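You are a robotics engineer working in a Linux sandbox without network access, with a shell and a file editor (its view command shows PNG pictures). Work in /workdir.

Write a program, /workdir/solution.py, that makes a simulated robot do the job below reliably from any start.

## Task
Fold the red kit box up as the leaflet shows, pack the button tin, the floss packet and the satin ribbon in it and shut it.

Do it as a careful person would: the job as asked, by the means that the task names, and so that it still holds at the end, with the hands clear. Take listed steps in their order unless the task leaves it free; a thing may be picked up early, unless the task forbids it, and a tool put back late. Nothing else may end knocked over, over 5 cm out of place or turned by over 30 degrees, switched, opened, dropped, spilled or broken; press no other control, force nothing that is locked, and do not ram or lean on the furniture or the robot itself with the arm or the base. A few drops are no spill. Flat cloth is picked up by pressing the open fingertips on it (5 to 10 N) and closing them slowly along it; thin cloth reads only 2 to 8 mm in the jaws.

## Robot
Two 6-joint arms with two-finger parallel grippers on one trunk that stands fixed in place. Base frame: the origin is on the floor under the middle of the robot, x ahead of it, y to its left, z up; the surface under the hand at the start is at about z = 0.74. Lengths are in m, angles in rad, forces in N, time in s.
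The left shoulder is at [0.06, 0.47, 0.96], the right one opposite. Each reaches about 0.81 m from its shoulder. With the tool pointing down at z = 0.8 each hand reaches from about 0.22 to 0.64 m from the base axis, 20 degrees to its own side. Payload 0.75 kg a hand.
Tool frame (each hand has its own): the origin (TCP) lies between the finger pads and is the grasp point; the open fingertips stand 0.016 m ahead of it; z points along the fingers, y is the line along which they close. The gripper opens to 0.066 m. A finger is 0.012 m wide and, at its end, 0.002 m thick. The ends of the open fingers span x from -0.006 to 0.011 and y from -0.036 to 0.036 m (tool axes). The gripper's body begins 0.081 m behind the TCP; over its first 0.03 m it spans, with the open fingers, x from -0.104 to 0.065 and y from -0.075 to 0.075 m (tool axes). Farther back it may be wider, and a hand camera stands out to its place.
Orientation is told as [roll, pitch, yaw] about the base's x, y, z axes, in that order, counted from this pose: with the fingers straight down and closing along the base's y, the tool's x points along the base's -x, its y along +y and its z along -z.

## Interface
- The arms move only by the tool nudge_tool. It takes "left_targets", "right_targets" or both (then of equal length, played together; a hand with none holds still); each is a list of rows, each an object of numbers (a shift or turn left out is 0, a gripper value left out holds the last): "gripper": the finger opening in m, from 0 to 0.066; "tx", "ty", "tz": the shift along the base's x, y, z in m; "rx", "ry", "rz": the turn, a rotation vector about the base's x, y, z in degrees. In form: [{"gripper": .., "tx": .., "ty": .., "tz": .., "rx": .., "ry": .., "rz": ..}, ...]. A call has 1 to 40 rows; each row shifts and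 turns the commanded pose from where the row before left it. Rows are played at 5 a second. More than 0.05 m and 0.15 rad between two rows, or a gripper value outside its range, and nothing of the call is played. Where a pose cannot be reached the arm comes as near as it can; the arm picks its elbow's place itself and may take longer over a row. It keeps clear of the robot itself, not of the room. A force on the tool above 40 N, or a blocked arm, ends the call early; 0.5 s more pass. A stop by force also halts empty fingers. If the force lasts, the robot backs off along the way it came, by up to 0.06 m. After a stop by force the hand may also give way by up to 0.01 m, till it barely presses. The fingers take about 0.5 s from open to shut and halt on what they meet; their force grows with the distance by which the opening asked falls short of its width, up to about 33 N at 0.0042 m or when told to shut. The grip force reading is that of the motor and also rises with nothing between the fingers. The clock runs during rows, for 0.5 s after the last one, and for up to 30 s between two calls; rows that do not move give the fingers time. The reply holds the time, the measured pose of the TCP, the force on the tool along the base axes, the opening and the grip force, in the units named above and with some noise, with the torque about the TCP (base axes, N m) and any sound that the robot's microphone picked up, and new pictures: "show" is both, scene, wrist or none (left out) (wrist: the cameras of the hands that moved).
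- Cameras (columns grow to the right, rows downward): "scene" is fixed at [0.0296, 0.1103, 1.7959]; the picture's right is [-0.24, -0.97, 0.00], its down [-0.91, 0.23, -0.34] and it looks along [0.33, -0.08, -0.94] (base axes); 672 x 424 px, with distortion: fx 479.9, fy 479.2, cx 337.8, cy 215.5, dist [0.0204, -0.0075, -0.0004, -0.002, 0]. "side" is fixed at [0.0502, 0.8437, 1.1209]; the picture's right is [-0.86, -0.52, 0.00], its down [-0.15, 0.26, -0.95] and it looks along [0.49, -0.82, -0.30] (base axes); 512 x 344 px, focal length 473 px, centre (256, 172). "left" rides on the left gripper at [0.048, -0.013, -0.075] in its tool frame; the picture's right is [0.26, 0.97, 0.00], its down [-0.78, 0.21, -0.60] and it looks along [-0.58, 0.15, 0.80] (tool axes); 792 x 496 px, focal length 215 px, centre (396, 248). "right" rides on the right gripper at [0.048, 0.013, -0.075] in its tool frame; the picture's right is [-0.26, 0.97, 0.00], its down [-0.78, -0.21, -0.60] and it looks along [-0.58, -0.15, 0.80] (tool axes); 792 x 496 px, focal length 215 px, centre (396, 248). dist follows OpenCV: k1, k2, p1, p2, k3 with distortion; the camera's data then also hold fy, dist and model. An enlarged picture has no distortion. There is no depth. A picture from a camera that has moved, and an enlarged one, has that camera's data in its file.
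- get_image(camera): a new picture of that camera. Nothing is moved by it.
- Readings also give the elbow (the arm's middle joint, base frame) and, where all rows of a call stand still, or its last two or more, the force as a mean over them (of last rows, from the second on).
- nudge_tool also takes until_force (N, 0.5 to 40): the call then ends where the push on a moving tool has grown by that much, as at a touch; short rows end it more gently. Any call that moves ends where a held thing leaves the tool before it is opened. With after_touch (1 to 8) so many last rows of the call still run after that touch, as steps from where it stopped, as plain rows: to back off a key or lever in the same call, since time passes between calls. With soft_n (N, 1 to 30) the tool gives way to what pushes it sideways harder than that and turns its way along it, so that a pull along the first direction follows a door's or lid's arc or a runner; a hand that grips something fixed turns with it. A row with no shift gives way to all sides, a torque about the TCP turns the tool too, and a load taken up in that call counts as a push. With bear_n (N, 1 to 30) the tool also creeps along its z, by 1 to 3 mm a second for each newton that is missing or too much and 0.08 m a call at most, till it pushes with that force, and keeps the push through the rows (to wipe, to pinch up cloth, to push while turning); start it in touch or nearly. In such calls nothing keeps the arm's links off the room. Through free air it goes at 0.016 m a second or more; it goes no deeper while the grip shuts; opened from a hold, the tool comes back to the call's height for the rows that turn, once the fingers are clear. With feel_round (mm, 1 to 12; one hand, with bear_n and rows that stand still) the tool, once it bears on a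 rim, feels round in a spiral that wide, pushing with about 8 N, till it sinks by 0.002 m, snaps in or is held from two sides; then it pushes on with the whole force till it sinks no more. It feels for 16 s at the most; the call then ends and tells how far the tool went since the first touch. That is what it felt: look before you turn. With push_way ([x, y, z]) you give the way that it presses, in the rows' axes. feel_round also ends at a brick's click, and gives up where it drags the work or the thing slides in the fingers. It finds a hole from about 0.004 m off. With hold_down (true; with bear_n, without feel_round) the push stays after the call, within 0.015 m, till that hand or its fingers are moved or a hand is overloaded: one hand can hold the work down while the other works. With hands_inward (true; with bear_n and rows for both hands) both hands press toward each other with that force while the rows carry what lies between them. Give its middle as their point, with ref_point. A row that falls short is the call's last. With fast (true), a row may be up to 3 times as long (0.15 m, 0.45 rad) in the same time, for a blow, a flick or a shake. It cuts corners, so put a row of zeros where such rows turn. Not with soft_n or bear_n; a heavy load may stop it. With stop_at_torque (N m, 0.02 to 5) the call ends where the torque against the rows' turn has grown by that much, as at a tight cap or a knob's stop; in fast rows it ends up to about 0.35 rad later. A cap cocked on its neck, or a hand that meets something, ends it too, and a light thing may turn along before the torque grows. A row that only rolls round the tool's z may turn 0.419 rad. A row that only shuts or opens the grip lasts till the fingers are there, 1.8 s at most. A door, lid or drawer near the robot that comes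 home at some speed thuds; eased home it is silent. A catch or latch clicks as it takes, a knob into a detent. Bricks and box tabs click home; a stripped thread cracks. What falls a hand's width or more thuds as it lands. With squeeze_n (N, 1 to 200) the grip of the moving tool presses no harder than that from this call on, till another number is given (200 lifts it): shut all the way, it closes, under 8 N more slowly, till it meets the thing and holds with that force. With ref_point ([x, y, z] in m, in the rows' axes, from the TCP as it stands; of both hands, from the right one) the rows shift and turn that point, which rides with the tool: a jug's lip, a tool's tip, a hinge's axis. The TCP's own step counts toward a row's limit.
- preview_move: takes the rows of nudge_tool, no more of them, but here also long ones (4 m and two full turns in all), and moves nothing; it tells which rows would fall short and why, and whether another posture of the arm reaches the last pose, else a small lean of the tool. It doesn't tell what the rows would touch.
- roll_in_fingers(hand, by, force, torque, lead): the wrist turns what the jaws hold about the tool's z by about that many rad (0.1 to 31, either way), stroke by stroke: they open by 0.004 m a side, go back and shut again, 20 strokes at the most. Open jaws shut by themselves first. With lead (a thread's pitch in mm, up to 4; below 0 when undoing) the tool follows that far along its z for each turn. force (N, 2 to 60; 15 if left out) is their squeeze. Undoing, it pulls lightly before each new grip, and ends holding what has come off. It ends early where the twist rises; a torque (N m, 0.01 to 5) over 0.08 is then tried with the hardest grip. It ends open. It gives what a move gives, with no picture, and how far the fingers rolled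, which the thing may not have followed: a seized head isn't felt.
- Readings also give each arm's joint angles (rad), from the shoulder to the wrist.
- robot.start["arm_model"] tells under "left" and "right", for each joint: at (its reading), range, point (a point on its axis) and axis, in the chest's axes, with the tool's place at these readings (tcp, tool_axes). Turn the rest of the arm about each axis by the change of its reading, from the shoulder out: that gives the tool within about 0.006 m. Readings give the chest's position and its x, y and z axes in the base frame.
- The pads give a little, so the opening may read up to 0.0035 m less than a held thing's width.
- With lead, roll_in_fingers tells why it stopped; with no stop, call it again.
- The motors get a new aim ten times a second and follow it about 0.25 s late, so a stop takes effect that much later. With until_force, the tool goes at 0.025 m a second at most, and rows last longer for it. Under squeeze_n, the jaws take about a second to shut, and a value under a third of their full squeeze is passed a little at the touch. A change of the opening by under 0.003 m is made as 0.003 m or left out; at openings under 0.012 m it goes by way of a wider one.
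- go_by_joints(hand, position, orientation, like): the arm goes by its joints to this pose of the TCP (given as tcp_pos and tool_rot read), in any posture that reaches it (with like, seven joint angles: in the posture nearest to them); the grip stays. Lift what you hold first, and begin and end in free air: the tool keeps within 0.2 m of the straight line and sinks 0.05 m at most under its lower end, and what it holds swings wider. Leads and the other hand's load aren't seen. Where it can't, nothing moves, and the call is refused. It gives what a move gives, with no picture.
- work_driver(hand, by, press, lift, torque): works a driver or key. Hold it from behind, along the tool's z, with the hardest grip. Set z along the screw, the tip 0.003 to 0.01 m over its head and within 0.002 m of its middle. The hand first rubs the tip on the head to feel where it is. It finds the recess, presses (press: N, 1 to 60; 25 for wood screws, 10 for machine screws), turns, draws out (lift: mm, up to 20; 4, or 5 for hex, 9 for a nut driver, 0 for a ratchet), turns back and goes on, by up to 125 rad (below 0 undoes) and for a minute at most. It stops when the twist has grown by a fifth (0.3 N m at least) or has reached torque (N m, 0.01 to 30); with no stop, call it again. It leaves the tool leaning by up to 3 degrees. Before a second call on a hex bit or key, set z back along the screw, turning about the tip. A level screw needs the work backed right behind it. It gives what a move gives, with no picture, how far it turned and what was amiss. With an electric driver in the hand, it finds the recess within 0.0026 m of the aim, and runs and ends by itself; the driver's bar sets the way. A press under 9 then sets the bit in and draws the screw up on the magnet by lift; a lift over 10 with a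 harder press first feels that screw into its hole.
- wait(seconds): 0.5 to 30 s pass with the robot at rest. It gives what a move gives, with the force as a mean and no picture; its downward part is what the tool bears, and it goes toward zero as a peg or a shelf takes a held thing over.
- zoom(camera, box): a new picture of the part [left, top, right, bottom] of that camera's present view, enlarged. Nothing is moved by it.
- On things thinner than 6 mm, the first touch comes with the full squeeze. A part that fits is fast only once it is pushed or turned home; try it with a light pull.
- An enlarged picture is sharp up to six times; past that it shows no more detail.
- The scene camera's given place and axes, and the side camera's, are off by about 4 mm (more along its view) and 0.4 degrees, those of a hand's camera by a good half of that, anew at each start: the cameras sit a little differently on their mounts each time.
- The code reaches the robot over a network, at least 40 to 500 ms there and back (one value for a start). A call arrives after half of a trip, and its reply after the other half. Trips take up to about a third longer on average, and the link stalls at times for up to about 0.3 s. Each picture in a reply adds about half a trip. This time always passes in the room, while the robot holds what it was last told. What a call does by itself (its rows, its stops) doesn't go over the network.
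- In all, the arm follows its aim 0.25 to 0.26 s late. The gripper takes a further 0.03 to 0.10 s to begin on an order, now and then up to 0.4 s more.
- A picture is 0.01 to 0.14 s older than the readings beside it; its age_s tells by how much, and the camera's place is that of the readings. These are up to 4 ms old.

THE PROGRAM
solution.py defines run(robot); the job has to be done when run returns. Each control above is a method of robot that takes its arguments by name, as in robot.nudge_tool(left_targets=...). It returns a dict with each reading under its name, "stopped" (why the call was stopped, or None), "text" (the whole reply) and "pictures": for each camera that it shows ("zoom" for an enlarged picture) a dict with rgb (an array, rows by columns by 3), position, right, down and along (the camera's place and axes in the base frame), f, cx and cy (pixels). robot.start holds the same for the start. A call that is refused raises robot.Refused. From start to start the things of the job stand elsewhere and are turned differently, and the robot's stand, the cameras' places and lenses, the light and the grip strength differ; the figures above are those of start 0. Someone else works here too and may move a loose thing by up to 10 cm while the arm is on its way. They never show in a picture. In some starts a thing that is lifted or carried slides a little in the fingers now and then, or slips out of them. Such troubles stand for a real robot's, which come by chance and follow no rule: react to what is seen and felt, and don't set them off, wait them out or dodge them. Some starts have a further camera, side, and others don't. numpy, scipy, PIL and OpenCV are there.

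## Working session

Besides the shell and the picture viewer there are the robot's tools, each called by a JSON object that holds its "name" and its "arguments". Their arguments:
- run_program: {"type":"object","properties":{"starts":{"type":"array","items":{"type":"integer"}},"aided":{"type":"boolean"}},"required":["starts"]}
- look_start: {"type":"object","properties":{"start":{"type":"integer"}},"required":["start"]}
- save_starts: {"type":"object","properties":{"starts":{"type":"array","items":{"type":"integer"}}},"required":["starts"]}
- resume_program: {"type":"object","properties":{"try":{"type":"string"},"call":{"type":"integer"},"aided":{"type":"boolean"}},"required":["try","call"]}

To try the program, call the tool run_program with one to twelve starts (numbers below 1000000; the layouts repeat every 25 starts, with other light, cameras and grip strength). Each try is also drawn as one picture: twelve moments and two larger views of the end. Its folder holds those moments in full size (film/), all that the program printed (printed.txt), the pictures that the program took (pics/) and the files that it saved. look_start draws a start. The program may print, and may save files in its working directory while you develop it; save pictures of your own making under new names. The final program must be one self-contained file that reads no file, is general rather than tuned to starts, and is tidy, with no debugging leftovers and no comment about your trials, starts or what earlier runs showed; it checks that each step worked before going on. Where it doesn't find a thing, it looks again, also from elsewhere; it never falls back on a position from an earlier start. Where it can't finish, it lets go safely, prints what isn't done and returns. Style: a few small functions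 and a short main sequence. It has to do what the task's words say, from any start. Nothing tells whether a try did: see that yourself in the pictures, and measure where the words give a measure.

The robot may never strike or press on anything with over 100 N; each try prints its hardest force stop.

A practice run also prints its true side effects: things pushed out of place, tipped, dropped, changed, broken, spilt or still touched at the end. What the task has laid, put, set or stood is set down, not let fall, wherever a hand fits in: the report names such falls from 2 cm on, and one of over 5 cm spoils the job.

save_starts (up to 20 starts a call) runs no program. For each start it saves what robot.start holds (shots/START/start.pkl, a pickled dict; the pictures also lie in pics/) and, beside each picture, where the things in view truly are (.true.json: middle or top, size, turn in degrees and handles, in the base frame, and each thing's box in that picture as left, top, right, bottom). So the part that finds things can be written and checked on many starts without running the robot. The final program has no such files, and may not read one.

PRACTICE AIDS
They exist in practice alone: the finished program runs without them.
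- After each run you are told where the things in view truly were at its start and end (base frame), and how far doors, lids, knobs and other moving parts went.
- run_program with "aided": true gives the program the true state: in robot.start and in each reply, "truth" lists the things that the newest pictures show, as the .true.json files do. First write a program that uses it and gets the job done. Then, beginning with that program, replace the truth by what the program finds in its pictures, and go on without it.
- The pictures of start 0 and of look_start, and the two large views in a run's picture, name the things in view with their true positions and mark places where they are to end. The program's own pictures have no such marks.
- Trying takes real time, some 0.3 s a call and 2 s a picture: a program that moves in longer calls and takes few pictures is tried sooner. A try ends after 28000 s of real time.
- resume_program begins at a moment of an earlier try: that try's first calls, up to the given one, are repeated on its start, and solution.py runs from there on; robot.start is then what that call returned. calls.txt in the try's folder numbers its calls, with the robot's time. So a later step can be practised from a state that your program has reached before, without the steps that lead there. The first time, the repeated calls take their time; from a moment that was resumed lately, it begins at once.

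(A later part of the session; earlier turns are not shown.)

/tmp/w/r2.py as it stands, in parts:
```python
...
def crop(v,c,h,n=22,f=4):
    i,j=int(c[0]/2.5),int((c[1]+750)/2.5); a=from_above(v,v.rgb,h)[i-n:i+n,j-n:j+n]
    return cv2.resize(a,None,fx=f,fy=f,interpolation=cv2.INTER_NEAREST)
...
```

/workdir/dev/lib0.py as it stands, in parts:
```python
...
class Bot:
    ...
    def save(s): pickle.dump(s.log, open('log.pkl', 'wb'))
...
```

{"name": "run_program", "arguments": {"starts": [22,23,24,62,63,64,65,66,67,68,69,96]}}

```text
start 22: the program ran to its end; ended at 1202 s after 445 calls; force stops 0; side effects: none; picture: runs/068_start22/film.png
truly, at the start (base frame, m): red kit box middle [0.462, -0.092, 0.741], turned 2.0 degrees; button tin middle [0.551, 0.361, 0.749], turned 149.0 degrees; red kit box inside top [0.462, -0.091, 0.742], turned 2.0 degrees; floss packet middle [0.371, 0.367, 0.749], turned 66.0 degrees; satin ribbon middle [0.541, -0.362, 0.749], turned -40.0 degrees; red kit box left lid wing middle [0.355, 0.125, 0.741], turned to 0.0 degrees (shut 90.0, open 0.0); red kit box lid middle [0.453, 0.125, 0.741], turned to 0.0 degrees (shut 90.0, open 0.0); red kit box left back ear middle [0.351, 0.013, 0.741], turned to 0.0 degrees (shut 90.0, open 0.0); red kit box lid flap middle [0.449, 0.228, 0.741], turned to 0.0 degrees (shut 90.0, open 0.0); red kit box back wall middle [0.457, 0.019, 0.741], turned to -0.0 degrees (shut 90.0, open 0.0); red kit box right lid wing middle [0.551, 0.133, 0.741], turned to 0.0 degrees (shut 90.0, open 0.0); red kit box left side middle [0.355, -0.097, 0.741], turned to -0.0 degrees (shut 90.0, open 0.0); red kit box left front ear middle [0.36, -0.208, 0.741], turned to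 -0.0 degrees (shut 90.0, open 0.0); red kit box right back ear middle [0.564, 0.022, 0.741], turned to 0.0 degrees (shut 90.0, open 0.0); red kit box front wall middle [0.467, -0.203, 0.741], turned to -0.0 degrees (shut 90.0, open 0.0); red kit box wall top middle [0.468, -0.231, 0.741], turned to -0.0 degrees (shut 90.0, open 0.0)
truly, at the end (base frame, m): red kit box middle [0.392, 0.003, 0.741], turned -1.0 degrees; button tin middle [0.419, 0.036, 0.751], turned -91.0 degrees; red kit box inside top [0.392, 0.004, 0.742], turned -1.0 degrees; floss packet middle [0.367, 0.027, 0.751], turned -91.0 degrees; satin ribbon middle [0.406, -0.04, 0.751], turned 48.0 degrees; red kit box left back ear middle [0.339, 0.082, 0.767], turned to 97.2 degrees (shut 90.0, open 0.0); red kit box wall top middle [0.391, -0.08, 0.793], turned to 91.7 degrees (shut 90.0, open 0.0)
truly, parts that move: red kit box left lid wing turns from 90 (shut) to 0 (open) degrees: 0 at the start, 0 to 156.4 on the way, 92.9 at the end; red kit box lid turns from 90 (shut) to 0 (open) degrees: 0 at the start, -1.1 to 92 on the way, 92 at the end; red kit box left back ear turns from 90 (shut) to 0 (open) degrees: 0 at the start, -24.7 to 166.2 on the way, 97.2 at the end; red kit box lid flap turns from 90 (shut) to 0 (open) degrees: 0 at the start, 0 to 121.1 on the way, 88 at the end; red kit box back wall turns from 90 (shut) to 0 (open) degrees: -0 at the start, -0.4 to 90.6 on the way, 88.5 at the end; red kit box right lid wing turns from 90 (shut) to 0 (open) degrees: 0 at the start, 0 to 152 on the way, 90 at the end; red kit box left side turns from 90 (shut) to 0 (open) degrees: -0 at the start, -0 to 147.9 on the way, 89.4 at the end; red kit box left front ear turns from 90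 (shut) to 0 (open) degrees: -0 at the start, -24.7 to 132.1 on the way, 89.6 at the end
The box is folded, packed and shut.

start 23: the program ran to its end; ended at 1283 s after 432 calls; force stops 0; side effects: none; picture: runs/068_start23/film.png
truly, at the start (base frame, m): red kit box middle [0.351, 0.123, 0.741], turned -148.0 degrees; button tin middle [0.552, 0.337, 0.749], turned 50.0 degrees; red kit box inside top [0.352, 0.122, 0.742], turned -148.0 degrees; floss packet middle [0.442, 0.335, 0.749], turned -166.0 degrees; satin ribbon middle [0.268, -0.306, 0.749], turned 142.0 degrees; red kit box right back ear middle [0.32, -0.027, 0.741], turned to 0.0 degrees (shut 90.0, open 0.0); red kit box right lid wing middle [0.387, -0.117, 0.741], turned to 0.0 degrees (shut 90.0, open 0.0); red kit box back wall middle [0.411, 0.029, 0.741], turned to -0.0 degrees (shut 90.0, open 0.0); red kit box lid middle [0.468, -0.061, 0.741], turned to 0.0 degrees (shut 90.0, open 0.0); red kit box right side middle [0.261, 0.065, 0.741], turned to -0.0 degrees (shut 90.0, open 0.0); red kit box left front ear middle [0.382, 0.274, 0.741], turned to -0.0 degrees (shut 90.0, open 0.0); red kit box lid flap middle [0.523, -0.148, 0.741], turned to 0.0 degrees (shut 90.0, open 0.0); red kit box left lid wing middle [0.553, -0.012, 0.741], turned to 0.0 degrees (shut 90.0, open 0.0); red kit box left back ear middle [0.5, 0.087, 0.741], turned to 0.0 degrees (shut 90.0, open 0.0); red kit box inner wall middle [0.262, 0.264, 0.741], turned to -0.0 degrees (shut 90.0, open 0.0); red kit box wall top middle [0.277, 0.24, 0.741], turned to -0.0 degrees (shut 90.0, open 0.0)
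truly, at the end (base frame, m): red kit box middle [0.392, 0.001, 0.741], turned -179.0 degrees; button tin middle [0.42, 0.03, 0.751], turned 93.0 degrees; red kit box inside top [0.392, 0.0, 0.742], turned -179.0 degrees; floss packet middle [0.362, 0.02, 0.751], turned -88.0 degrees; satin ribbon middle [0.413, -0.046, 0.751], turned 52.0 degrees; corner post middle [0.27, -0.85, 0.793], turned -90.0 degrees; red kit box wall top middle [0.391, 0.083, 0.793], turned to 91.2 degrees (shut 90.0, open 0.0); red kit box right front ear middle [0.339, 0.082, 0.767], turned to 89.6 degrees (shut 90.0, open 0.0)
truly, parts that move: red kit box right back ear turns from 90 (shut) to 0 (open) degrees: 0 at the start, -25.5 to 163.7 on the way, 89.5 at the end; red kit box right lid wing turns from 90 (shut) to 0 (open) degrees: 0 at the start, 0 to 158 on the way, 93.4 at the end; red kit box back wall turns from 90 (shut) to 0 (open) degrees: -0 at the start, -0.5 to 90.6 on the way, 87.8 at the end; red kit box lid turns from 90 (shut) to 0 (open) degrees: 0 at the start, -1 to 93.3 on the way, 93.3 at the end; red kit box right side turns from 90 (shut) to 0 (open) degrees: -0 at the start, -0 to 148.2 on the way, 89.4 at the end; red kit box left front ear turns from 90 (shut) to 0 (open) degrees: -0 at the start, -17.5 to 132.6 on the way, 89.6 at the end; red kit box lid flap turns from 90 (shut) to 0 (open) degrees: 0 at the start, 0 to 118.3 on the way, 86.6 at the end; red kit box left lid wing turns from 90 (shut) to 0 (open) degrees: 0 at the start, 0 to 154.1 on the way, 90.9 at the end
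The box is folded, packed and shut.

start 24: the program ran to its end; ended at 1273 s after 453 calls; force stops 0; side effects: none; picture: runs/068_start24/film.png
truly, at the start (base frame, m): red kit box middle [0.364, 0.127, 0.741], turned -151.0 degrees; button tin middle [0.338, 0.31, 0.751], turned 2.0 degrees; red kit box inside top [0.365, 0.126, 0.742], turned -151.0 degrees; floss packet middle [0.292, 0.423, 0.749], turned -30.0 degrees; satin ribbon middle [0.396, -0.279, 0.749], turned -40.0 degrees; red kit box right back ear middle [0.325, -0.021, 0.741], turned to 0.0 degrees (shut 90.0, open 0.0); red kit box right side middle [0.271, 0.074, 0.741], turned to -0.0 degrees (shut 90.0, open 0.0); red kit box back wall middle [0.419, 0.03, 0.741], turned to 0.0 degrees (shut 90.0, open 0.0); red kit box right lid wing middle [0.388, -0.114, 0.741], turned to 0.0 degrees (shut 90.0, open 0.0); red kit box inner wall middle [0.282, 0.272, 0.741], turned to -0.0 degrees (shut 90.0, open 0.0); red kit box wall top middle [0.296, 0.248, 0.741], turned to -0.0 degrees (shut 90.0, open 0.0); red kit box left front ear middle [0.403, 0.276, 0.741], turned to -0.0 degrees (shut 90.0, open 0.0); red kit box front wall middle [0.31, 0.223, 0.741], turned to -0.0 degrees (shut 90.0, open 0.0); red kit box right front ear middle [0.217, 0.172, 0.741], turned to -0.0 degrees (shut 90.0, open 0.0); red kit box lid middle [0.471, -0.063, 0.741], turned to 0.0 degrees (shut 90.0, open 0.0); red kit box left back ear middle [0.511, 0.083, 0.741], turned to 0.0 degrees (shut 90.0, open 0.0)
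truly, at the end (base frame, m): red kit box middle [0.4, -0.002, 0.741], turned -179.0 degrees; button tin middle [0.426, 0.029, 0.751], turned 90.0 degrees; red kit box inside top [0.4, -0.003, 0.742], turned -179.0 degrees; floss packet middle [0.37, 0.019, 0.751], turned -89.0 degrees; satin ribbon middle [0.416, -0.044, 0.751], turned -128.0 degrees; corner post middle [0.32, -0.85, 0.793], turned -90.0 degrees
truly, parts that move: red kit box right back ear turns from 90 (shut) to 0 (open) degrees: 0 at the start, -25.5 to 164.6 on the way, 96.7 at the end; red kit box right side turns from 90 (shut) to 0 (open) degrees: -0 at the start, -0 to 148.2 on the way, 89.7 at the end; red kit box back wall turns from 90 (shut) to 0 (open) degrees: 0 at the start, -1.6 to 90.6 on the way, 88.4 at the end; red kit box right lid wing turns from 90 (shut) to 0 (open) degrees: 0 at the start, 0 to 157.6 on the way, 93.7 at the end; red kit box inner wall turns from 90 (shut) to 0 (open) degrees: -0 at the start, -0.1 to 90.9 on the way, 84.1 at the end; red kit box wall top turns from 90 (shut) to 0 (open) degrees: -0 at the start, -0 to 110.7 on the way, 95.1 at the end; red kit box left front ear turns from 90 (shut) to 0 (open) degrees: -0 at the start, -11.6 to 132.9 on the way, 89.6 at the end; red kit box front wall turns from 90 (shut) to 0 (open) degrees: -0 at the start, -0 to 90.5 on the way, 89.5 at the end
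Trouble: stopped in row 10 (left hand): the held thing left the tool; the commanded pose is now the measured one
The box is folded, packed and shut.

start 62: the program ran to its end; ended at 1263 s after 404 calls; force stops 0; side effects: none; picture: runs/068_start62/film.png
truly, at the start (base frame, m): red kit box middle [0.461, 0.124, 0.741], turned 153.0 degrees; button tin middle [0.398, 0.37, 0.749], turned -70.0 degrees; red kit box inside top [0.461, 0.123, 0.742], turned 153.0 degrees; floss packet middle [0.619, 0.379, 0.749], turned 32.0 degrees; satin ribbon middle [0.612, -0.4, 0.749], turned 134.0 degrees; red kit box right lid wing middle [0.274, -0.029, 0.741], turned to 0.0 degrees (shut 90.0, open 0.0); red kit box lid middle [0.363, -0.07, 0.741], turned to 0.0 degrees (shut 90.0, open 0.0); red kit box right side middle [0.366, 0.172, 0.741], turned to -0.0 degrees (shut 90.0, open 0.0); red kit box right front ear middle [0.416, 0.272, 0.741], turned to -0.0 degrees (shut 90.0, open 0.0); red kit box lid flap middle [0.317, -0.162, 0.741], turned to 0.0 degrees (shut 90.0, open 0.0); red kit box right back ear middle [0.317, 0.074, 0.741], turned to 0.0 degrees (shut 90.0, open 0.0); red kit box back wall middle [0.412, 0.025, 0.741], turned to -0.0 degrees (shut 90.0, open 0.0); red kit box front wall middle [0.511, 0.223, 0.741], turned to -0.0 degrees (shut 90.0, open 0.0); red kit box left lid wing middle [0.449, -0.118, 0.741], turned to 0.0 degrees (shut 90.0, open 0.0); red kit box wall top middle [0.524, 0.248, 0.741], turned to -0.0 degrees (shut 90.0, open 0.0); red kit box inner wall middle [0.537, 0.273, 0.741], turned to -0.0 degrees (shut 90.0, open 0.0)
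truly, at the end (base frame, m): red kit box middle [0.404, 0.003, 0.741], turned -179.0 degrees; button tin middle [0.428, 0.038, 0.751], turned -89.0 degrees; red kit box inside top [0.404, 0.002, 0.742], turned -179.0 degrees; floss packet middle [0.373, 0.025, 0.751], turned 90.0 degrees; satin ribbon middle [0.423, -0.036, 0.751], turned 43.0 degrees; corner post middle [0.37, -0.85, 0.793], turned -90.0 degrees; red kit box wall top middle [0.403, 0.086, 0.793], turned to 96.3 degrees (shut 90.0, open 0.0); red kit box right front ear middle [0.352, 0.085, 0.767], turned to 89.6 degrees (shut 90.0, open 0.0)
truly, parts that move: red kit box right lid wing turns from 90 (shut) to 0 (open) degrees: 0 at the start, 0 to 157.9 on the way, 93.9 at the end; red kit box lid turns from 90 (shut) to 0 (open) degrees: 0 at the start, -1.3 to 90.9 on the way, 90.9 at the end; red kit box right side turns from 90 (shut) to 0 (open) degrees: -0 at the start, -0 to 149.7 on the way, 90 at the end; red kit box right front ear turns from 90 (shut) to 0 (open) degrees: -0 at the start, -27.7 to 131.4 on the way, 89.6 at the end; red kit box lid flap turns from 90 (shut) to 0 (open) degrees: 0 at the start, 0 to 121.2 on the way, 89 at the end; red kit box right back ear turns from 90 (shut) to 0 (open) degrees: 0 at the start, -27.7 to 165.5 on the way, 98 at the end; red kit box back wall turns from 90 (shut) to 0 (open) degrees: -0 at the start, -2.6 to 90.6 on the way, 88.4 at the end; red kit box front wall turns from 90 (shut) to 0 (open) degrees: -0 at the start, -0 to 90.5 on the way, 89.5 at the end
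The box is folded, packed and shut.

start 63: the program ran to its end; ended at 1174 s after 417 calls; force stops 0; side effects: none; picture: runs/068_start63/film.png
truly, at the start (base frame, m): red kit box middle [0.419, 0.085, 0.741], turned 150.0 degrees; button tin middle [0.398, 0.322, 0.749], turned 107.0 degrees; red kit box inside top [0.418, 0.084, 0.742], turned 150.0 degrees; floss packet middle [0.55, 0.312, 0.749], turned -172.0 degrees; satin ribbon middle [0.59, -0.263, 0.749], turned 164.0 degrees; red kit box lid middle [0.309, -0.103, 0.741], turned to -0.0 degrees (shut 90.0, open 0.0); red kit box left lid wing middle [0.392, -0.155, 0.741], turned to 0.0 degrees (shut 90.0, open 0.0); red kit box back wall middle [0.363, -0.01, 0.741], turned to -0.0 degrees (shut 90.0, open 0.0); red kit box left back ear middle [0.455, -0.063, 0.741], turned to 0.0 degrees (shut 90.0, open 0.0); red kit box right lid wing middle [0.222, -0.056, 0.741], turned to 0.0 degrees (shut 90.0, open 0.0); red kit box lid flap middle [0.257, -0.191, 0.741], turned to 0.0 degrees (shut 90.0, open 0.0); red kit box right front ear middle [0.383, 0.236, 0.741], turned to -0.0 degrees (shut 90.0, open 0.0); red kit box right back ear middle [0.271, 0.044, 0.741], turned to 0.0 degrees (shut 90.0, open 0.0); red kit box inner wall middle [0.503, 0.23, 0.741], turned to -0.0 degrees (shut 90.0, open 0.0); red kit box wall top middle [0.489, 0.206, 0.741], turned to -0.0 degrees (shut 90.0, open 0.0); red kit box left side middle [0.511, 0.032, 0.741], turned to -0.0 degrees (shut 90.0, open 0.0)
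truly, at the end (base frame, m): red kit box middle [0.402, 0.008, 0.741], turned -179.0 degrees; button tin middle [0.43, 0.037, 0.751], turned 90.0 degrees; red kit box inside top [0.402, 0.006, 0.742], turned -179.0 degrees; floss packet middle [0.37, 0.028, 0.751], turned -89.0 degrees; satin ribbon middle [0.419, -0.034, 0.751], turned -105.0 degrees; corner post middle [0.37, -0.85, 0.793], turned -90.0 degrees; red kit box wall top middle [0.4, 0.09, 0.793], turned to 95.0 degrees (shut 90.0, open 0.0); red kit box right front ear middle [0.348, 0.089, 0.767], turned to 89.6 degrees (shut 90.0, open 0.0)
truly, parts that move: red kit box lid turns from 90 (shut) to 0 (open) degrees: -0 at the start, -1.1 to 93.1 on the way, 93.1 at the end; red kit box left lid wing turns from 90 (shut) to 0 (open) degrees: 0 at the start, 0 to 151.2 on the way, 89.6 at the end; red kit box back wall turns from 90 (shut) to 0 (open) degrees: -0 at the start, -1.4 to 90.6 on the way, 88.4 at the end; red kit box left back ear turns from 90 (shut) to 0 (open) degrees: 0 at the start, -7.5 to 164.4 on the way, 96.8 at the end; red kit box right lid wing turns from 90 (shut) to 0 (open) degrees: 0 at the start, 0 to 156.7 on the way, 93.1 at the end; red kit box lid flap turns from 90 (shut) to 0 (open) degrees: 0 at the start, 0 to 123.1 on the way, 86.9 at the end; red kit box right front ear turns from 90 (shut) to 0 (open) degrees: -0 at the start, -27.7 to 134.6 on the way, 89.6 at the end; red kit box right back ear turns from 90 (shut) to 0 (open) degrees: 0 at the start, -27.7 to 164 on the way, 96.9 at the end
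The box is folded, packed and shut.

start 64: the program ran to its end; ended at 1241 s after 429 calls; force stops 0; side effects: none; picture: runs/068_start64/film.png
truly, at the start (base frame, m): red kit box middle [0.433, 0.017, 0.741], turned 172.0 degrees; button tin middle [0.565, 0.427, 0.749], turned -8.0 degrees; red kit box inside top [0.432, 0.016, 0.742], turned 172.0 degrees; floss packet middle [0.479, 0.328, 0.749], turned -71.0 degrees; satin ribbon middle [0.589, -0.296, 0.749], turned 14.0 degrees; red kit box inner wall middle [0.455, 0.183, 0.741], turned to -0.0 degrees (shut 90.0, open 0.0); red kit box wall top middle [0.451, 0.155, 0.741], turned to -0.0 degrees (shut 90.0, open 0.0); red kit box right back ear middle [0.312, -0.078, 0.741], turned to 0.0 degrees (shut 90.0, open 0.0); red kit box front wall middle [0.447, 0.127, 0.741], turned to -0.0 degrees (shut 90.0, open 0.0); red kit box right front ear middle [0.341, 0.142, 0.741], turned to -0.0 degrees (shut 90.0, open 0.0); red kit box back wall middle [0.418, -0.093, 0.741], turned to -0.0 degrees (shut 90.0, open 0.0); red kit box right side middle [0.326, 0.031, 0.741], turned to -0.0 degrees (shut 90.0, open 0.0); red kit box right lid wing middle [0.306, -0.189, 0.741], turned to 0.0 degrees (shut 90.0, open 0.0); red kit box lid middle [0.404, -0.199, 0.741], turned to 0.0 degrees (shut 90.0, open 0.0); red kit box left front ear middle [0.553, 0.113, 0.741], turned to -0.0 degrees (shut 90.0, open 0.0); red kit box left back ear middle [0.524, -0.106, 0.741], turned to 0.0 degrees (shut 90.0, open 0.0)
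truly, at the end (base frame, m): red kit box middle [0.398, 0.0, 0.741], turned 179.0 degrees; button tin middle [0.425, 0.031, 0.751], turned -91.0 degrees; red kit box inside top [0.398, -0.001, 0.742], turned 179.0 degrees; floss packet middle [0.367, 0.021, 0.751], turned -91.0 degrees; satin ribbon middle [0.413, -0.039, 0.751], turned 104.0 degrees; corner post middle [0.42, -0.8, 0.793], turned -90.0 degrees; red kit box right front ear middle [0.348, 0.084, 0.767], turned to 89.6 degrees (shut 90.0, open 0.0); red kit box wall top middle [0.4, 0.083, 0.793], turned to 89.8 degrees (shut 90.0, open 0.0)
truly, parts that move: red kit box inner wall turns from 90 (shut) to 0 (open) degrees: -0 at the start, -0.1 to 128.6 on the way, 89.4 at the end; red kit box wall top turns from 90 (shut) to 0 (open) degrees: -0 at the start, -0.1 to 91.2 on the way, 89.8 at the end; red kit box right back ear turns from 90 (shut) to 0 (open) degrees: 0 at the start, -27.7 to 163.9 on the way, 95.2 at the end; red kit box front wall turns from 90 (shut) to 0 (open) degrees: -0 at the start, -0 to 90.5 on the way, 89.5 at the end; red kit box right front ear turns from 90 (shut) to 0 (open) degrees: -0 at the start, -27.7 to 131.7 on the way, 89.6 at the end; red kit box back wall turns from 90 (shut) to 0 (open) degrees: -0 at the start, -0.5 to 90.6 on the way, 88.2 at the end; red kit box right side turns from 90 (shut) to 0 (open) degrees: -0 at the start, -0 to 149.7 on the way, 89.4 at the end; red kit box right lid wing turns from 90 (shut) to 0 (open) degrees: 0 at the start, 0 to 158 on the way, 94 at the end
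The box is folded, packed and shut.

start 65: the program ran to its end; ended at 1149 s after 419 calls; force stops 0; side effects: none; picture: runs/068_start65/film.png
truly, at the start (base frame, m): red kit box middle [0.41, 0.099, 0.741], turned -172.0 degrees; button tin middle [0.605, 0.384, 0.749], turned 83.0 degrees; red kit box inside top [0.41, 0.098, 0.742], turned -172.0 degrees; floss packet middle [0.398, 0.372, 0.749], turned -11.0 degrees; satin ribbon middle [0.328, -0.308, 0.749], turned 33.0 degrees; red kit box inner wall middle [0.386, 0.264, 0.741], turned to -0.0 degrees (shut 90.0, open 0.0); red kit box wall top middle [0.39, 0.237, 0.741], turned to -0.0 degrees (shut 90.0, open 0.0); red kit box front wall middle [0.394, 0.208, 0.741], turned to -0.0 degrees (shut 90.0, open 0.0); red kit box left front ear middle [0.5, 0.225, 0.741], turned to -0.0 degrees (shut 90.0, open 0.0); red kit box right back ear middle [0.32, -0.025, 0.741], turned to 0.0 degrees (shut 90.0, open 0.0); red kit box right side middle [0.304, 0.083, 0.741], turned to -0.0 degrees (shut 90.0, open 0.0); red kit box right front ear middle [0.289, 0.194, 0.741], turned to -0.0 degrees (shut 90.0, open 0.0); red kit box right lid wing middle [0.345, -0.134, 0.741], turned to 0.0 degrees (shut 90.0, open 0.0); red kit box back wall middle [0.426, -0.011, 0.741], turned to -0.0 degrees (shut 90.0, open 0.0); red kit box lid middle [0.442, -0.117, 0.741], turned to 0.0 degrees (shut 90.0, open 0.0); red kit box left side middle [0.516, 0.114, 0.741], turned to -0.0 degrees (shut 90.0, open 0.0)
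truly, at the end (base frame, m): red kit box middle [0.401, 0.009, 0.741], turned -179.0 degrees; button tin middle [0.428, 0.04, 0.751], turned 91.0 degrees; red kit box inside top [0.401, 0.008, 0.742], turned -179.0 degrees; floss packet middle [0.37, 0.03, 0.751], turned -88.0 degrees; satin ribbon middle [0.418, -0.032, 0.751], turned -56.0 degrees; corner post middle [0.37, -0.85, 0.793], turned -90.0 degrees; red kit box right front ear middle [0.348, 0.091, 0.767], turned to 89.6 degrees (shut 90.0, open 0.0); red kit box wall top middle [0.4, 0.092, 0.793], turned to 95.6 degrees (shut 90.0, open 0.0)
truly, parts that move: red kit box inner wall turns from 90 (shut) to 0 (open) degrees: -0 at the start, -0.1 to 92.1 on the way, 83.6 at the end; red kit box wall top turns from 90 (shut) to 0 (open) degrees: -0 at the start, -0 to 117.8 on the way, 95.6 at the end; red kit box front wall turns from 90 (shut) to 0 (open) degrees: -0 at the start, -0 to 90.5 on the way, 89.5 at the end; red kit box left front ear turns from 90 (shut) to 0 (open) degrees: -0 at the start, -8.8 to 133.1 on the way, 89.6 at the end; red kit box right back ear turns from 90 (shut) to 0 (open) degrees: 0 at the start, -25.2 to 166.8 on the way, 97.8 at the end; red kit box right side turns from 90 (shut) to 0 (open) degrees: -0 at the start, -0 to 148.1 on the way, 89.7 at the end; red kit box right front ear turns from 90 (shut) to 0 (open) degrees: -0 at the start, -25.2 to 131.8 on the way, 89.6 at the end; red kit box right lid wing turns from 90 (shut) to 0 (open) degrees: 0 at the start, 0 to 160.1 on the way, 95.1 at the end
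The box is folded, packed and shut.

start 66: the program ran to its end; ended at 1227 s after 449 calls; force stops 0; side effects: none; picture: runs/068_start66/film.png
truly, at the start (base frame, m): red kit box middle [0.371, 0.048, 0.741], turned 153.0 degrees; button tin middle [0.407, 0.315, 0.749], turned -29.0 degrees; red kit box inside top [0.37, 0.047, 0.742], turned 153.0 degrees; floss packet middle [0.259, 0.29, 0.749], turned -83.0 degrees; satin ribbon middle [0.542, -0.339, 0.749], turned -10.0 degrees; red kit box back wall middle [0.321, -0.051, 0.741], turned to -0.0 degrees (shut 90.0, open 0.0); red kit box lid middle [0.273, -0.146, 0.741], turned to 0.0 degrees (shut 90.0, open 0.0); red kit box right back ear middle [0.226, -0.002, 0.741], turned to 0.0 degrees (shut 90.0, open 0.0); red kit box right lid wing middle [0.184, -0.106, 0.741], turned to 0.0 degrees (shut 90.0, open 0.0); red kit box left back ear middle [0.417, -0.098, 0.741], turned to 0.0 degrees (shut 90.0, open 0.0); red kit box left lid wing middle [0.359, -0.194, 0.741], turned to 0.0 degrees (shut 90.0, open 0.0); red kit box right side middle [0.275, 0.096, 0.741], turned to -0.0 degrees (shut 90.0, open 0.0); red kit box inner wall middle [0.445, 0.198, 0.741], turned to -0.0 degrees (shut 90.0, open 0.0); red kit box lid flap middle [0.227, -0.238, 0.741], turned to 0.0 degrees (shut 90.0, open 0.0); red kit box wall top middle [0.433, 0.173, 0.741], turned to -0.0 degrees (shut 90.0, open 0.0); red kit box left side middle [0.466, 0.0, 0.741], turned to -0.0 degrees (shut 90.0, open 0.0)
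truly, at the end (base frame, m): red kit box middle [0.399, 0.002, 0.741], turned -179.0 degrees; button tin middle [0.426, 0.036, 0.751], turned -88.0 degrees; red kit box inside top [0.399, 0.0, 0.742], turned -179.0 degrees; floss packet middle [0.368, 0.022, 0.751], turned 91.0 degrees; satin ribbon middle [0.415, -0.039, 0.751], turned -99.0 degrees; red kit box wall top middle [0.397, 0.084, 0.793], turned to 89.8 degrees (shut 90.0, open 0.0); red kit box right front ear middle [0.345, 0.083, 0.767], turned to 89.6 degrees (shut 90.0, open 0.0)
truly, parts that move: red kit box back wall turns from 90 (shut) to 0 (open) degrees: -0 at the start, -0.5 to 90.6 on the way, 88.4 at the end; red kit box lid turns from 90 (shut) to 0 (open) degrees: 0 at the start, -1 to 91.2 on the way, 91.2 at the end; red kit box right back ear turns from 90 (shut) to 0 (open) degrees: 0 at the start, -27.6 to 165.2 on the way, 97.1 at the end; red kit box right lid wing turns from 90 (shut) to 0 (open) degrees: 0 at the start, 0 to 157.6 on the way, 93.5 at the end; red kit box left back ear turns from 90 (shut) to 0 (open) degrees: 0 at the start, -9 to 166.6 on the way, 97 at the end; red kit box left lid wing turns from 90 (shut) to 0 (open) degrees: 0 at the start, 0 to 150.3 on the way, 88.9 at the end; red kit box right side turns from 90 (shut) to 0 (open) degrees: -0 at the start, -0 to 148.9 on the way, 89.3 at the end; red kit box inner wall turns from 90 (shut) to 0 (open) degrees: -0 at the start, -0.1 to 127.2 on the way, 89.4 at the end
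The box is folded, packed and shut.

start 67: the program ran to its end; ended at 1191 s after 425 calls; force stops 0; side effects: none; picture: runs/068_start67/film.png
truly, at the start (base frame, m): red kit box middle [0.482, 0.033, 0.741], turned 172.0 degrees; button tin middle [0.321, 0.326, 0.749], turned 33.0 degrees; red kit box inside top [0.482, 0.032, 0.742], turned 172.0 degrees; floss packet middle [0.513, 0.321, 0.749], turned -11.0 degrees; satin ribbon middle [0.508, -0.368, 0.749], turned -139.0 degrees; red kit box right back ear middle [0.361, -0.06, 0.741], turned to 0.0 degrees (shut 90.0, open 0.0); red kit box right lid wing middle [0.353, -0.172, 0.741], turned to 0.0 degrees (shut 90.0, open 0.0); red kit box back wall middle [0.466, -0.077, 0.741], turned to -0.0 degrees (shut 90.0, open 0.0); red kit box right side middle [0.376, 0.049, 0.741], turned to -0.0 degrees (shut 90.0, open 0.0); red kit box lid middle [0.451, -0.182, 0.741], turned to 0.0 degrees (shut 90.0, open 0.0); red kit box right front ear middle [0.393, 0.159, 0.741], turned to -0.0 degrees (shut 90.0, open 0.0); red kit box left back ear middle [0.572, -0.091, 0.741], turned to 0.0 degrees (shut 90.0, open 0.0); red kit box lid flap middle [0.436, -0.284, 0.741], turned to 0.0 degrees (shut 90.0, open 0.0); red kit box left lid wing middle [0.547, -0.2, 0.741], turned to 0.0 degrees (shut 90.0, open 0.0); red kit box left side middle [0.588, 0.017, 0.741], turned to -0.0 degrees (shut 90.0, open 0.0); red kit box front wall middle [0.499, 0.143, 0.741], turned to -0.0 degrees (shut 90.0, open 0.0)
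truly, at the end (base frame, m): red kit box middle [0.401, 0.007, 0.741], turned 180.0 degrees; button tin middle [0.429, 0.036, 0.751], turned 90.0 degrees; red kit box inside top [0.401, 0.006, 0.742], turned 180.0 degrees; floss packet middle [0.368, 0.026, 0.751], turned -90.0 degrees; satin ribbon middle [0.416, -0.036, 0.751], turned -47.0 degrees; corner post middle [0.37, -0.85, 0.793], turned -90.0 degrees; red kit box right front ear middle [0.349, 0.089, 0.767], turned to 89.6 degrees (shut 90.0, open 0.0); red kit box wall top middle [0.401, 0.09, 0.793], turned to 92.7 degrees (shut 90.0, open 0.0)
truly, parts that move: red kit box right back ear turns from 90 (shut) to 0 (open) degrees: 0 at the start, -27.7 to 166.4 on the way, 97.6 at the end; red kit box right lid wing turns from 90 (shut) to 0 (open) degrees: 0 at the start, 0 to 158.8 on the way, 94.3 at the end; red kit box back wall turns from 90 (shut) to 0 (open) degrees: -0 at the start, -1.5 to 90.7 on the way, 88.4 at the end; red kit box right side turns from 90 (shut) to 0 (open) degrees: -0 at the start, -0 to 149.8 on the way, 89.6 at the end; red kit box lid turns from 90 (shut) to 0 (open) degrees: 0 at the start, -1.1 to 91.5 on the way, 91.5 at the end; red kit box right front ear turns from 90 (shut) to 0 (open) degrees: -0 at the start, -27.7 to 131 on the way, 89.6 at the end; red kit box left back ear turns from 90 (shut) to 0 (open) degrees: 0 at the start, -4.8 to 165.7 on the way, 97.4 at the end; red kit box lid flap turns from 90 (shut) to 0 (open) degrees: 0 at the start, 0 to 133.4 on the way, 88.5 at the end
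The box is folded, packed and shut.

start 68: the program ran to its end; ended at 1232 s after 424 calls; force stops 0; side effects: none; picture: runs/068_start68/film.png
truly, at the start (base frame, m): red kit box middle [0.444, 0.177, 0.741], turned 165.0 degrees; button tin middle [0.318, 0.378, 0.749], turned -138.0 degrees; red kit box inside top [0.443, 0.175, 0.742], turned 165.0 degrees; floss packet middle [0.58, 0.488, 0.749], turned -18.0 degrees; satin ribbon middle [0.601, -0.208, 0.749], turned 63.0 degrees; red kit box right lid wing middle [0.293, -0.013, 0.741], turned to 0.0 degrees (shut 90.0, open 0.0); red kit box right back ear middle [0.313, 0.097, 0.741], turned to 0.0 degrees (shut 90.0, open 0.0); red kit box lid middle [0.389, -0.034, 0.741], turned to 0.0 degrees (shut 90.0, open 0.0); red kit box right front ear middle [0.369, 0.312, 0.741], turned to -0.0 degrees (shut 90.0, open 0.0); red kit box back wall middle [0.416, 0.07, 0.741], turned to -0.0 degrees (shut 90.0, open 0.0); red kit box lid flap middle [0.362, -0.133, 0.741], turned to 0.0 degrees (shut 90.0, open 0.0); red kit box wall top middle [0.479, 0.311, 0.741], turned to -0.0 degrees (shut 90.0, open 0.0); red kit box front wall middle [0.472, 0.284, 0.741], turned to -0.0 degrees (shut 90.0, open 0.0); red kit box right side middle [0.34, 0.204, 0.741], turned to -0.0 degrees (shut 90.0, open 0.0); red kit box inner wall middle [0.486, 0.338, 0.741], turned to -0.0 degrees (shut 90.0, open 0.0); red kit box left lid wing middle [0.482, -0.062, 0.741], turned to 0.0 degrees (shut 90.0, open 0.0)
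truly, at the end (base frame, m): red kit box middle [0.393, 0.008, 0.741], turned -178.0 degrees; button tin middle [0.419, 0.039, 0.751], turned -87.0 degrees; red kit box inside top [0.393, 0.007, 0.742], turned -178.0 degrees; floss packet middle [0.363, 0.027, 0.751], turned -87.0 degrees; satin ribbon middle [0.411, -0.032, 0.751], turned -54.0 degrees; corner post middle [0.37, -0.85, 0.793], turned -90.0 degrees; red kit box wall top middle [0.39, 0.091, 0.793], turned to 90.9 degrees (shut 90.0, open 0.0); red kit box right front ear middle [0.338, 0.089, 0.767], turned to 89.6 degrees (shut 90.0, open 0.0)
truly, parts that move: red kit box right lid wing turns from 90 (shut) to 0 (open) degrees: 0 at the start, 0 to 157.6 on the way, 93.7 at the end; red kit box right back ear turns from 90 (shut) to 0 (open) degrees: 0 at the start, -22.1 to 164.3 on the way, 92.8 at the end; red kit box lid turns from 90 (shut) to 0 (open) degrees: 0 at the start, -1.1 to 91.9 on the way, 91.9 at the end; red kit box right front ear turns from 90 (shut) to 0 (open) degrees: -0 at the start, -22.2 to 132.6 on the way, 89.6 at the end; red kit box back wall turns from 90 (shut) to 0 (open) degrees: -0 at the start, -1.1 to 90.6 on the way, 89.3 at the end; red kit box lid flap turns from 90 (shut) to 0 (open) degrees: 0 at the start, 0 to 119.4 on the way, 88.3 at the end; red kit box wall top turns from 90 (shut) to 0 (open) degrees: -0 at the start, -0.1 to 92.2 on the way, 90.9 at the end; red kit box front wall turns from 90 (shut) to 0 (open) degrees: -0 at the start, -0 to 90.5 on the way, 89.5 at the end
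The box is folded, packed and shut.

start 69: the program ran to its end; ended at 1230 s after 396 calls; force stops 0; side effects: none; picture: runs/068_start69/film.png
truly, at the start (base frame, m): red kit box middle [0.396, 0.103, 0.741], turned -168.0 degrees; button tin middle [0.442, 0.468, 0.749], turned 171.0 degrees; red kit box inside top [0.397, 0.102, 0.742], turned -168.0 degrees; floss packet middle [0.669, 0.304, 0.749], turned -154.0 degrees; satin ribbon middle [0.461, -0.435, 0.749], turned -45.0 degrees; red kit box right back ear middle [0.315, -0.027, 0.741], turned to 0.0 degrees (shut 90.0, open 0.0); red kit box right lid wing middle [0.346, -0.134, 0.741], turned to 0.0 degrees (shut 90.0, open 0.0); red kit box back wall middle [0.419, -0.005, 0.741], turned to -0.0 degrees (shut 90.0, open 0.0); red kit box lid middle [0.441, -0.11, 0.741], turned to 0.0 degrees (shut 90.0, open 0.0); red kit box inner wall middle [0.362, 0.266, 0.741], turned to -0.0 degrees (shut 90.0, open 0.0); red kit box wall top middle [0.368, 0.239, 0.741], turned to -0.0 degrees (shut 90.0, open 0.0); red kit box front wall middle [0.374, 0.211, 0.741], turned to -0.0 degrees (shut 90.0, open 0.0); red kit box right side middle [0.292, 0.081, 0.741], turned to -0.0 degrees (shut 90.0, open 0.0); red kit box lid flap middle [0.462, -0.211, 0.741], turned to 0.0 degrees (shut 90.0, open 0.0); red kit box left front ear middle [0.478, 0.234, 0.741], turned to -0.0 degrees (shut 90.0, open 0.0); red kit box left lid wing middle [0.538, -0.094, 0.741], turned to 0.0 degrees (shut 90.0, open 0.0)
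truly, at the end (base frame, m): red kit box middle [0.396, 0.008, 0.741], turned -178.0 degrees; button tin middle [0.426, 0.045, 0.751], turned 92.0 degrees; red kit box inside top [0.396, 0.007, 0.742], turned -178.0 degrees; floss packet middle [0.365, 0.027, 0.751], turned -88.0 degrees; satin ribbon middle [0.412, -0.032, 0.751], turned -133.0 degrees; corner post middle [0.37, -0.85, 0.793], turned -90.0 degrees; red kit box wall top middle [0.393, 0.09, 0.793], turned to 91.2 degrees (shut 90.0, open 0.0); red kit box right front ear middle [0.341, 0.088, 0.767], turned to 89.6 degrees (shut 90.0, open 0.0)
truly, parts that move: red kit box right back ear turns from 90 (shut) to 0 (open) degrees: 0 at the start, -26.1 to 165.9 on the way, 97 at the end; red kit box right lid wing turns from 90 (shut) to 0 (open) degrees: 0 at the start, 0 to 160.4 on the way, 95.4 at the end; red kit box back wall turns from 90 (shut) to 0 (open) degrees: -0 at the start, -0.6 to 90.6 on the way, 88.4 at the end; red kit box lid turns from 90 (shut) to 0 (open) degrees: 0 at the start, -1 to 92.1 on the way, 92.1 at the end; red kit box inner wall turns from 90 (shut) to 0 (open) degrees: -0 at the start, -0.1 to 127 on the way, 88 at the end; red kit box wall top turns from 90 (shut) to 0 (open) degrees: -0 at the start, -0.1 to 92.6 on the way, 91.2 at the end; red kit box front wall turns from 90 (shut) to 0 (open) degrees: -0 at the start, -0 to 90.5 on the way, 89.5 at the end; red kit box right side turns from 90 (shut) to 0 (open) degrees: -0 at the start, -0 to 148.4 on the way, 89.5 at the end
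The box is folded, packed and shut.

start 96: the program ran to its end; ended at 1319 s after 464 calls; force stops 0; side effects: none; picture: runs/068_start96/film.png
truly, at the start (base frame, m): red kit box middle [0.414, 0.131, 0.741], turned -176.0 degrees; button tin middle [0.502, 0.416, 0.749], turned -117.0 degrees; red kit box inside top [0.414, 0.13, 0.742], turned -176.0 degrees; floss packet middle [0.432, 0.32, 0.751], turned 22.0 degrees; satin ribbon middle [0.606, -0.411, 0.749], turned 109.0 degrees; red kit box wall top middle [0.404, 0.27, 0.741], turned to -0.0 degrees (shut 90.0, open 0.0); red kit box inner wall middle [0.401, 0.298, 0.741], turned to -0.0 degrees (shut 90.0, open 0.0); red kit box front wall middle [0.406, 0.242, 0.741], turned to -0.0 degrees (shut 90.0, open 0.0); red kit box right front ear middle [0.299, 0.234, 0.741], turned to -0.0 degrees (shut 90.0, open 0.0); red kit box right back ear middle [0.316, 0.013, 0.741], turned to 0.0 degrees (shut 90.0, open 0.0); red kit box left front ear middle [0.512, 0.251, 0.741], turned to -0.0 degrees (shut 90.0, open 0.0); red kit box right lid wing middle [0.333, -0.097, 0.741], turned to 0.0 degrees (shut 90.0, open 0.0); red kit box right side middle [0.307, 0.123, 0.741], turned to -0.0 degrees (shut 90.0, open 0.0); red kit box back wall middle [0.423, 0.021, 0.741], turned to -0.0 degrees (shut 90.0, open 0.0); red kit box left side middle [0.521, 0.139, 0.741], turned to 0.0 degrees (shut 90.0, open 0.0); red kit box lid middle [0.431, -0.086, 0.741], turned to 0.0 degrees (shut 90.0, open 0.0)
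truly, at the end (base frame, m): red kit box middle [0.388, -0.001, 0.741], turned -180.0 degrees; button tin middle [0.414, 0.027, 0.751], turned -90.0 degrees; red kit box inside top [0.388, -0.002, 0.742], turned -180.0 degrees; floss packet middle [0.359, 0.018, 0.751], turned 90.0 degrees; satin ribbon middle [0.404, -0.041, 0.751], turned 19.0 degrees; corner post middle [0.37, -0.85, 0.793], turned -90.0 degrees; red kit box right back ear middle [0.336, -0.083, 0.767], turned to 91.2 degrees (shut 90.0, open 0.0)
truly, parts that move: red kit box wall top turns from 90 (shut) to 0 (open) degrees: -0 at the start, -0 to 118.4 on the way, 95.9 at the end; red kit box inner wall turns from 90 (shut) to 0 (open) degrees: -0 at the start, -0.1 to 91.4 on the way, 83.2 at the end; red kit box front wall turns from 90 (shut) to 0 (open) degrees: -0 at the start, -0 to 90.5 on the way, 89.5 at the end; red kit box right front ear turns from 90 (shut) to 0 (open) degrees: -0 at the start, -27.6 to 135.3 on the way, 89.6 at the end; red kit box right back ear turns from 90 (shut) to 0 (open) degrees: 0 at the start, -27.6 to 166 on the way, 91.2 at the end; red kit box left front ear turns from 90 (shut) to 0 (open) degrees: -0 at the start, -6.2 to 134.1 on the way, 89.6 at the end; red kit box right lid wing turns from 90 (shut) to 0 (open) degrees: 0 at the start, 0 to 160.7 on the way, 95.5 at the end; red kit box right side turns from 90 (shut) to 0 (open) degrees: -0 at the start, -0 to 148.9 on the way, 89.7 at the end
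Trouble: the left hand can't reach [331.  32. 815.]
The box is folded, packed and shut.
```

View /workdir/runs/068_start24/film.png

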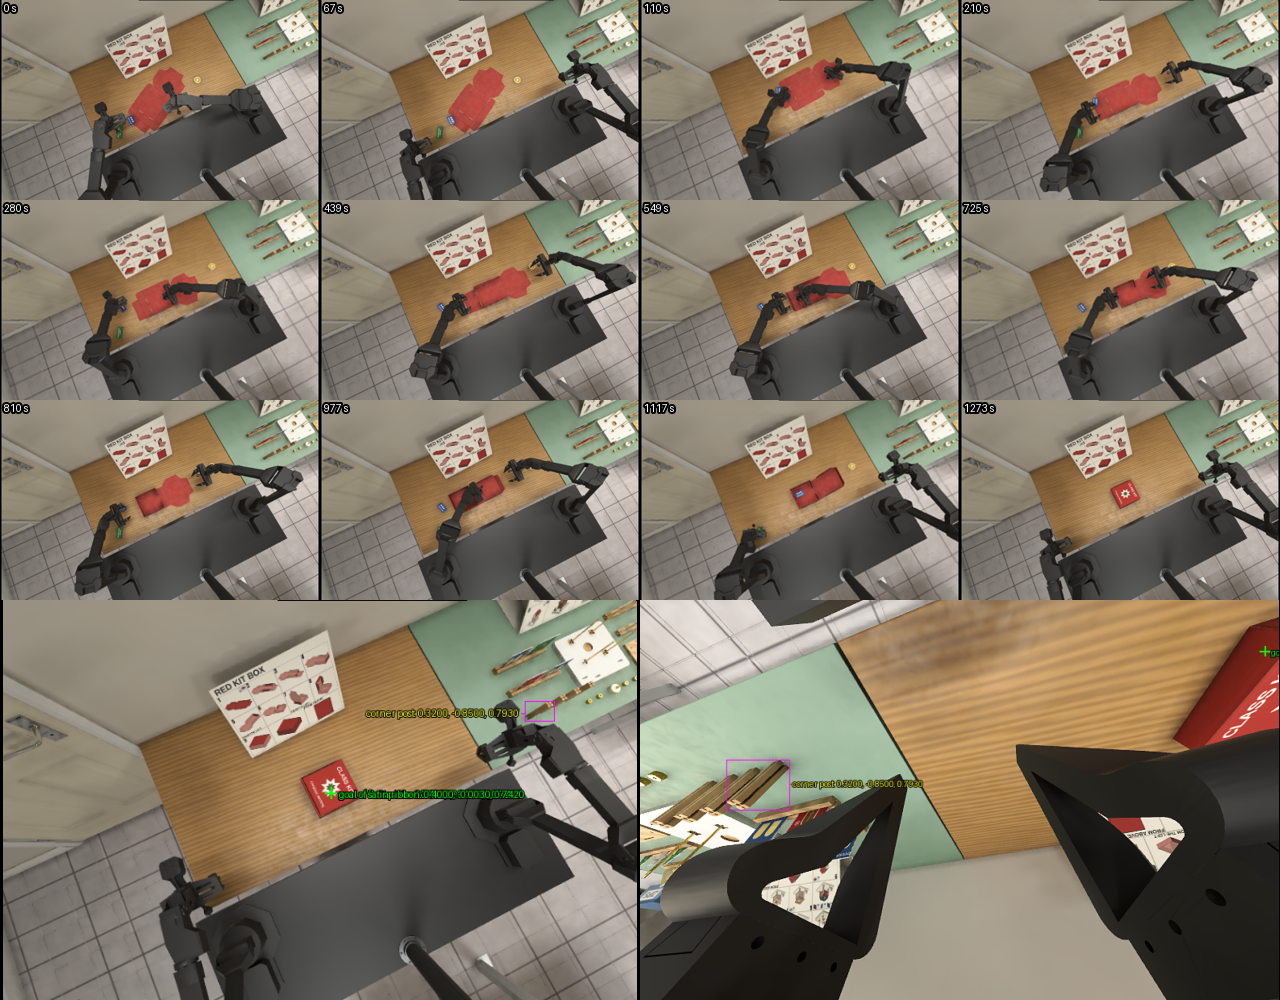

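View /workdir/runs/068_start96/film.png

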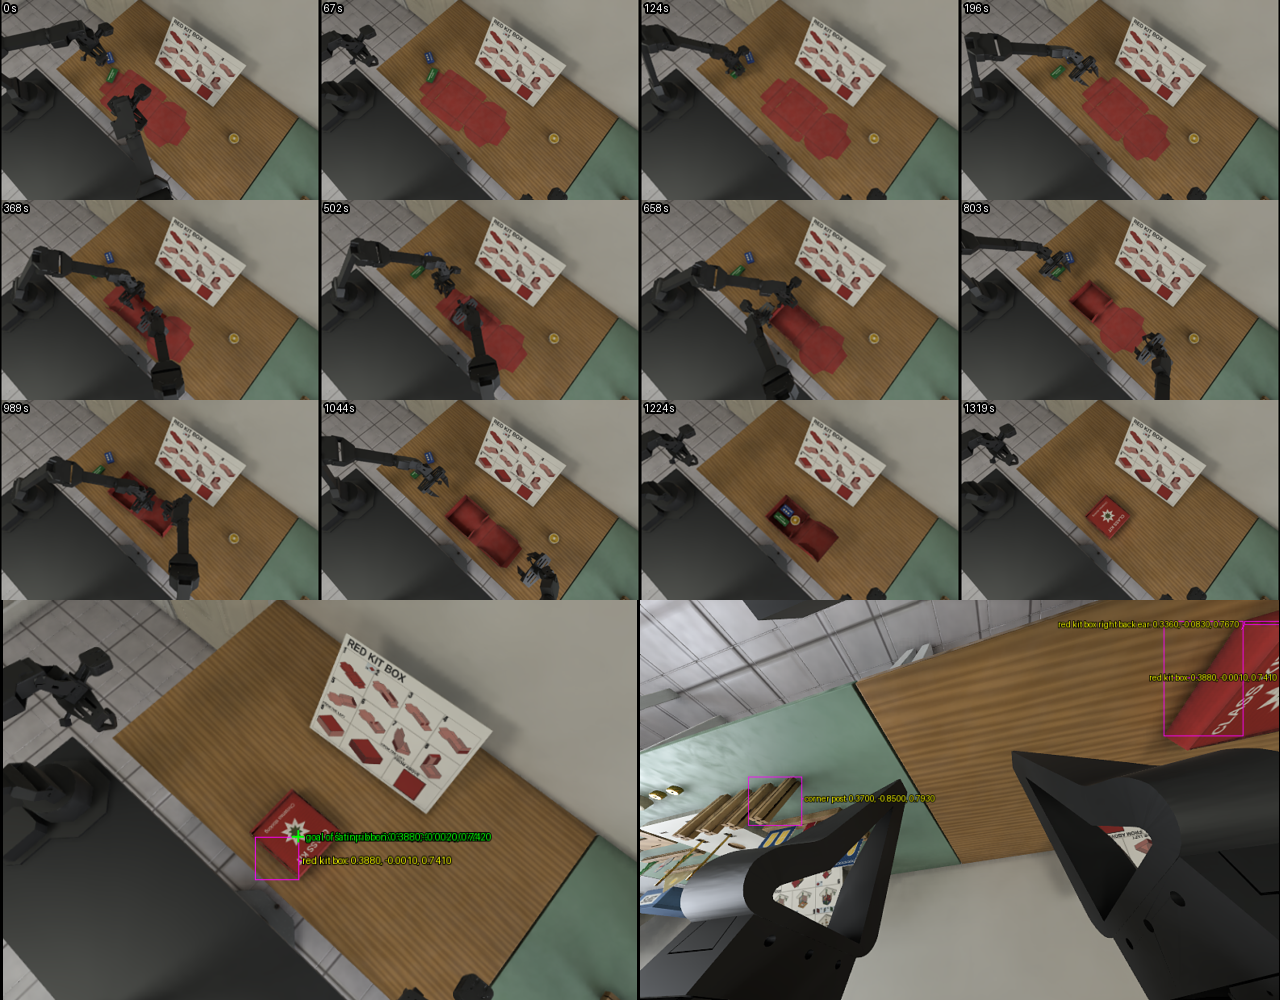

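```bash
cd /workdir; ls runs/068_start24 runs/068_start24/film; cat runs/068_start24/printed.txt; grep -n -i "left the tool\|stopped" runs/068_start*/calls.txt | cut -c1-260 | head -30; tail -5 runs/068_start24/calls.txt | cut -c1-300
```

```text
runs/068_start24:
calls.txt
film
film.png
pics
printed.txt
solution.py

runs/068_start24/film:
00_0s.png
01_67s.png
02_110s.png
03_210s.png
04_280s.png
05_439s.png
06_549s.png
07_725s.png
08_810s.png
09_977s.png
10_1117s.png
11_1273s.png
Trouble: stopped in row 10 (left hand): the held thing left the tool; the commanded pose is now the measured one
The box is folded, packed and shut.
449 1263.9 s nudge_tool
450 1268.8 s nudge_tool
451 1269.9 s nudge_tool
452 1271.5 s nudge_tool
453 1272.8 s nudge_tool
```

```bash
cd /workdir; python3 - <<'E'
import glob,re
from PIL import Image, ImageDraw
S=[22,23,24,62,63,64,65,66,67,68,69,96]
M=Image.new('RGB',(4*400,3*300))
for i,s in enumerate(S):
    f=sorted([p for p in glob.glob(f'runs/068_start{s}/pics/*.png') if 'scene' not in p and 'side' not in p],key=lambda p:int(re.findall(r'/(\d+)_[a-z]+\.png',p)[0]))[-1]
    im=Image.open(f).convert('RGB').crop((196,20,596,320))
    ImageDraw.Draw(im).text((4,4),f'{s} {f.split("/")[-1]}',fill='yellow')
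    M.paste(im,(i%4*400,i//4*300))
M.save('/tmp/w/end068.png')
E
ls runs/068_start24/pics | grep png | tr '\n' ' ' | cut -c1-3000; head -3 runs/068_start24/calls.txt
```

```text
000_left.png 000_right.png 000_scene.png 000_side.png 004_scene.png 007_left.png 009_left.png 012_left.png 015_left.png 018_left.png 022_right.png 025_right.png 027_right.png 030_right.png 033_right.png 036_scene.png 037_scene.png 038_scene.png 041_scene.png 044_right.png 047_right.png 052_right.png 058_right.png 069_left.png 070_scene.png 079_left.png 080_scene.png 085_left.png 091_left.png 099_left.png 100_scene.png 110_left.png 111_scene.png 115_scene.png 118_left.png 120_left.png 133_left.png 134_scene.png 137_scene.png 140_left.png 142_left.png 147_left.png 153_left.png 159_left.png 166_left.png 167_scene.png 172_left.png 180_left.png 182_left.png 189_left.png 190_scene.png 199_left.png 200_scene.png 204_left.png 210_left.png 215_left.png 221_left.png 226_left.png 232_left.png 238_left.png 239_scene.png 244_left.png 249_left.png 256_left.png 257_scene.png 290_left.png 291_scene.png 295_right.png 301_right.png 303_scene.png 311_left.png 312_scene.png 316_right.png 322_right.png 323_scene.png 331_left.png 332_scene.png 336_right.png 341_right.png 348_right.png 349_scene.png 357_left.png 358_scene.png 362_right.png 367_right.png 373_right.png 374_scene.png 379_right.png 384_right.png 391_right.png 392_scene.png 400_left.png 401_scene.png 405_right.png 414_right.png 422_right.png 426_left.png 428_left.png 432_left.png 433_left.png 438_left.png 441_left.png 444_left.png 448_left.png 449_left.png 454_left.png 457_right.png 459_right.png 463_right.png 464_right.png 469_right.png 472_scene.png 475_left.png 493_left.png 494_left.png 
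1 1.9 s nudge_tool
2 5.8 s nudge_tool
3 6.0 s get_image
```

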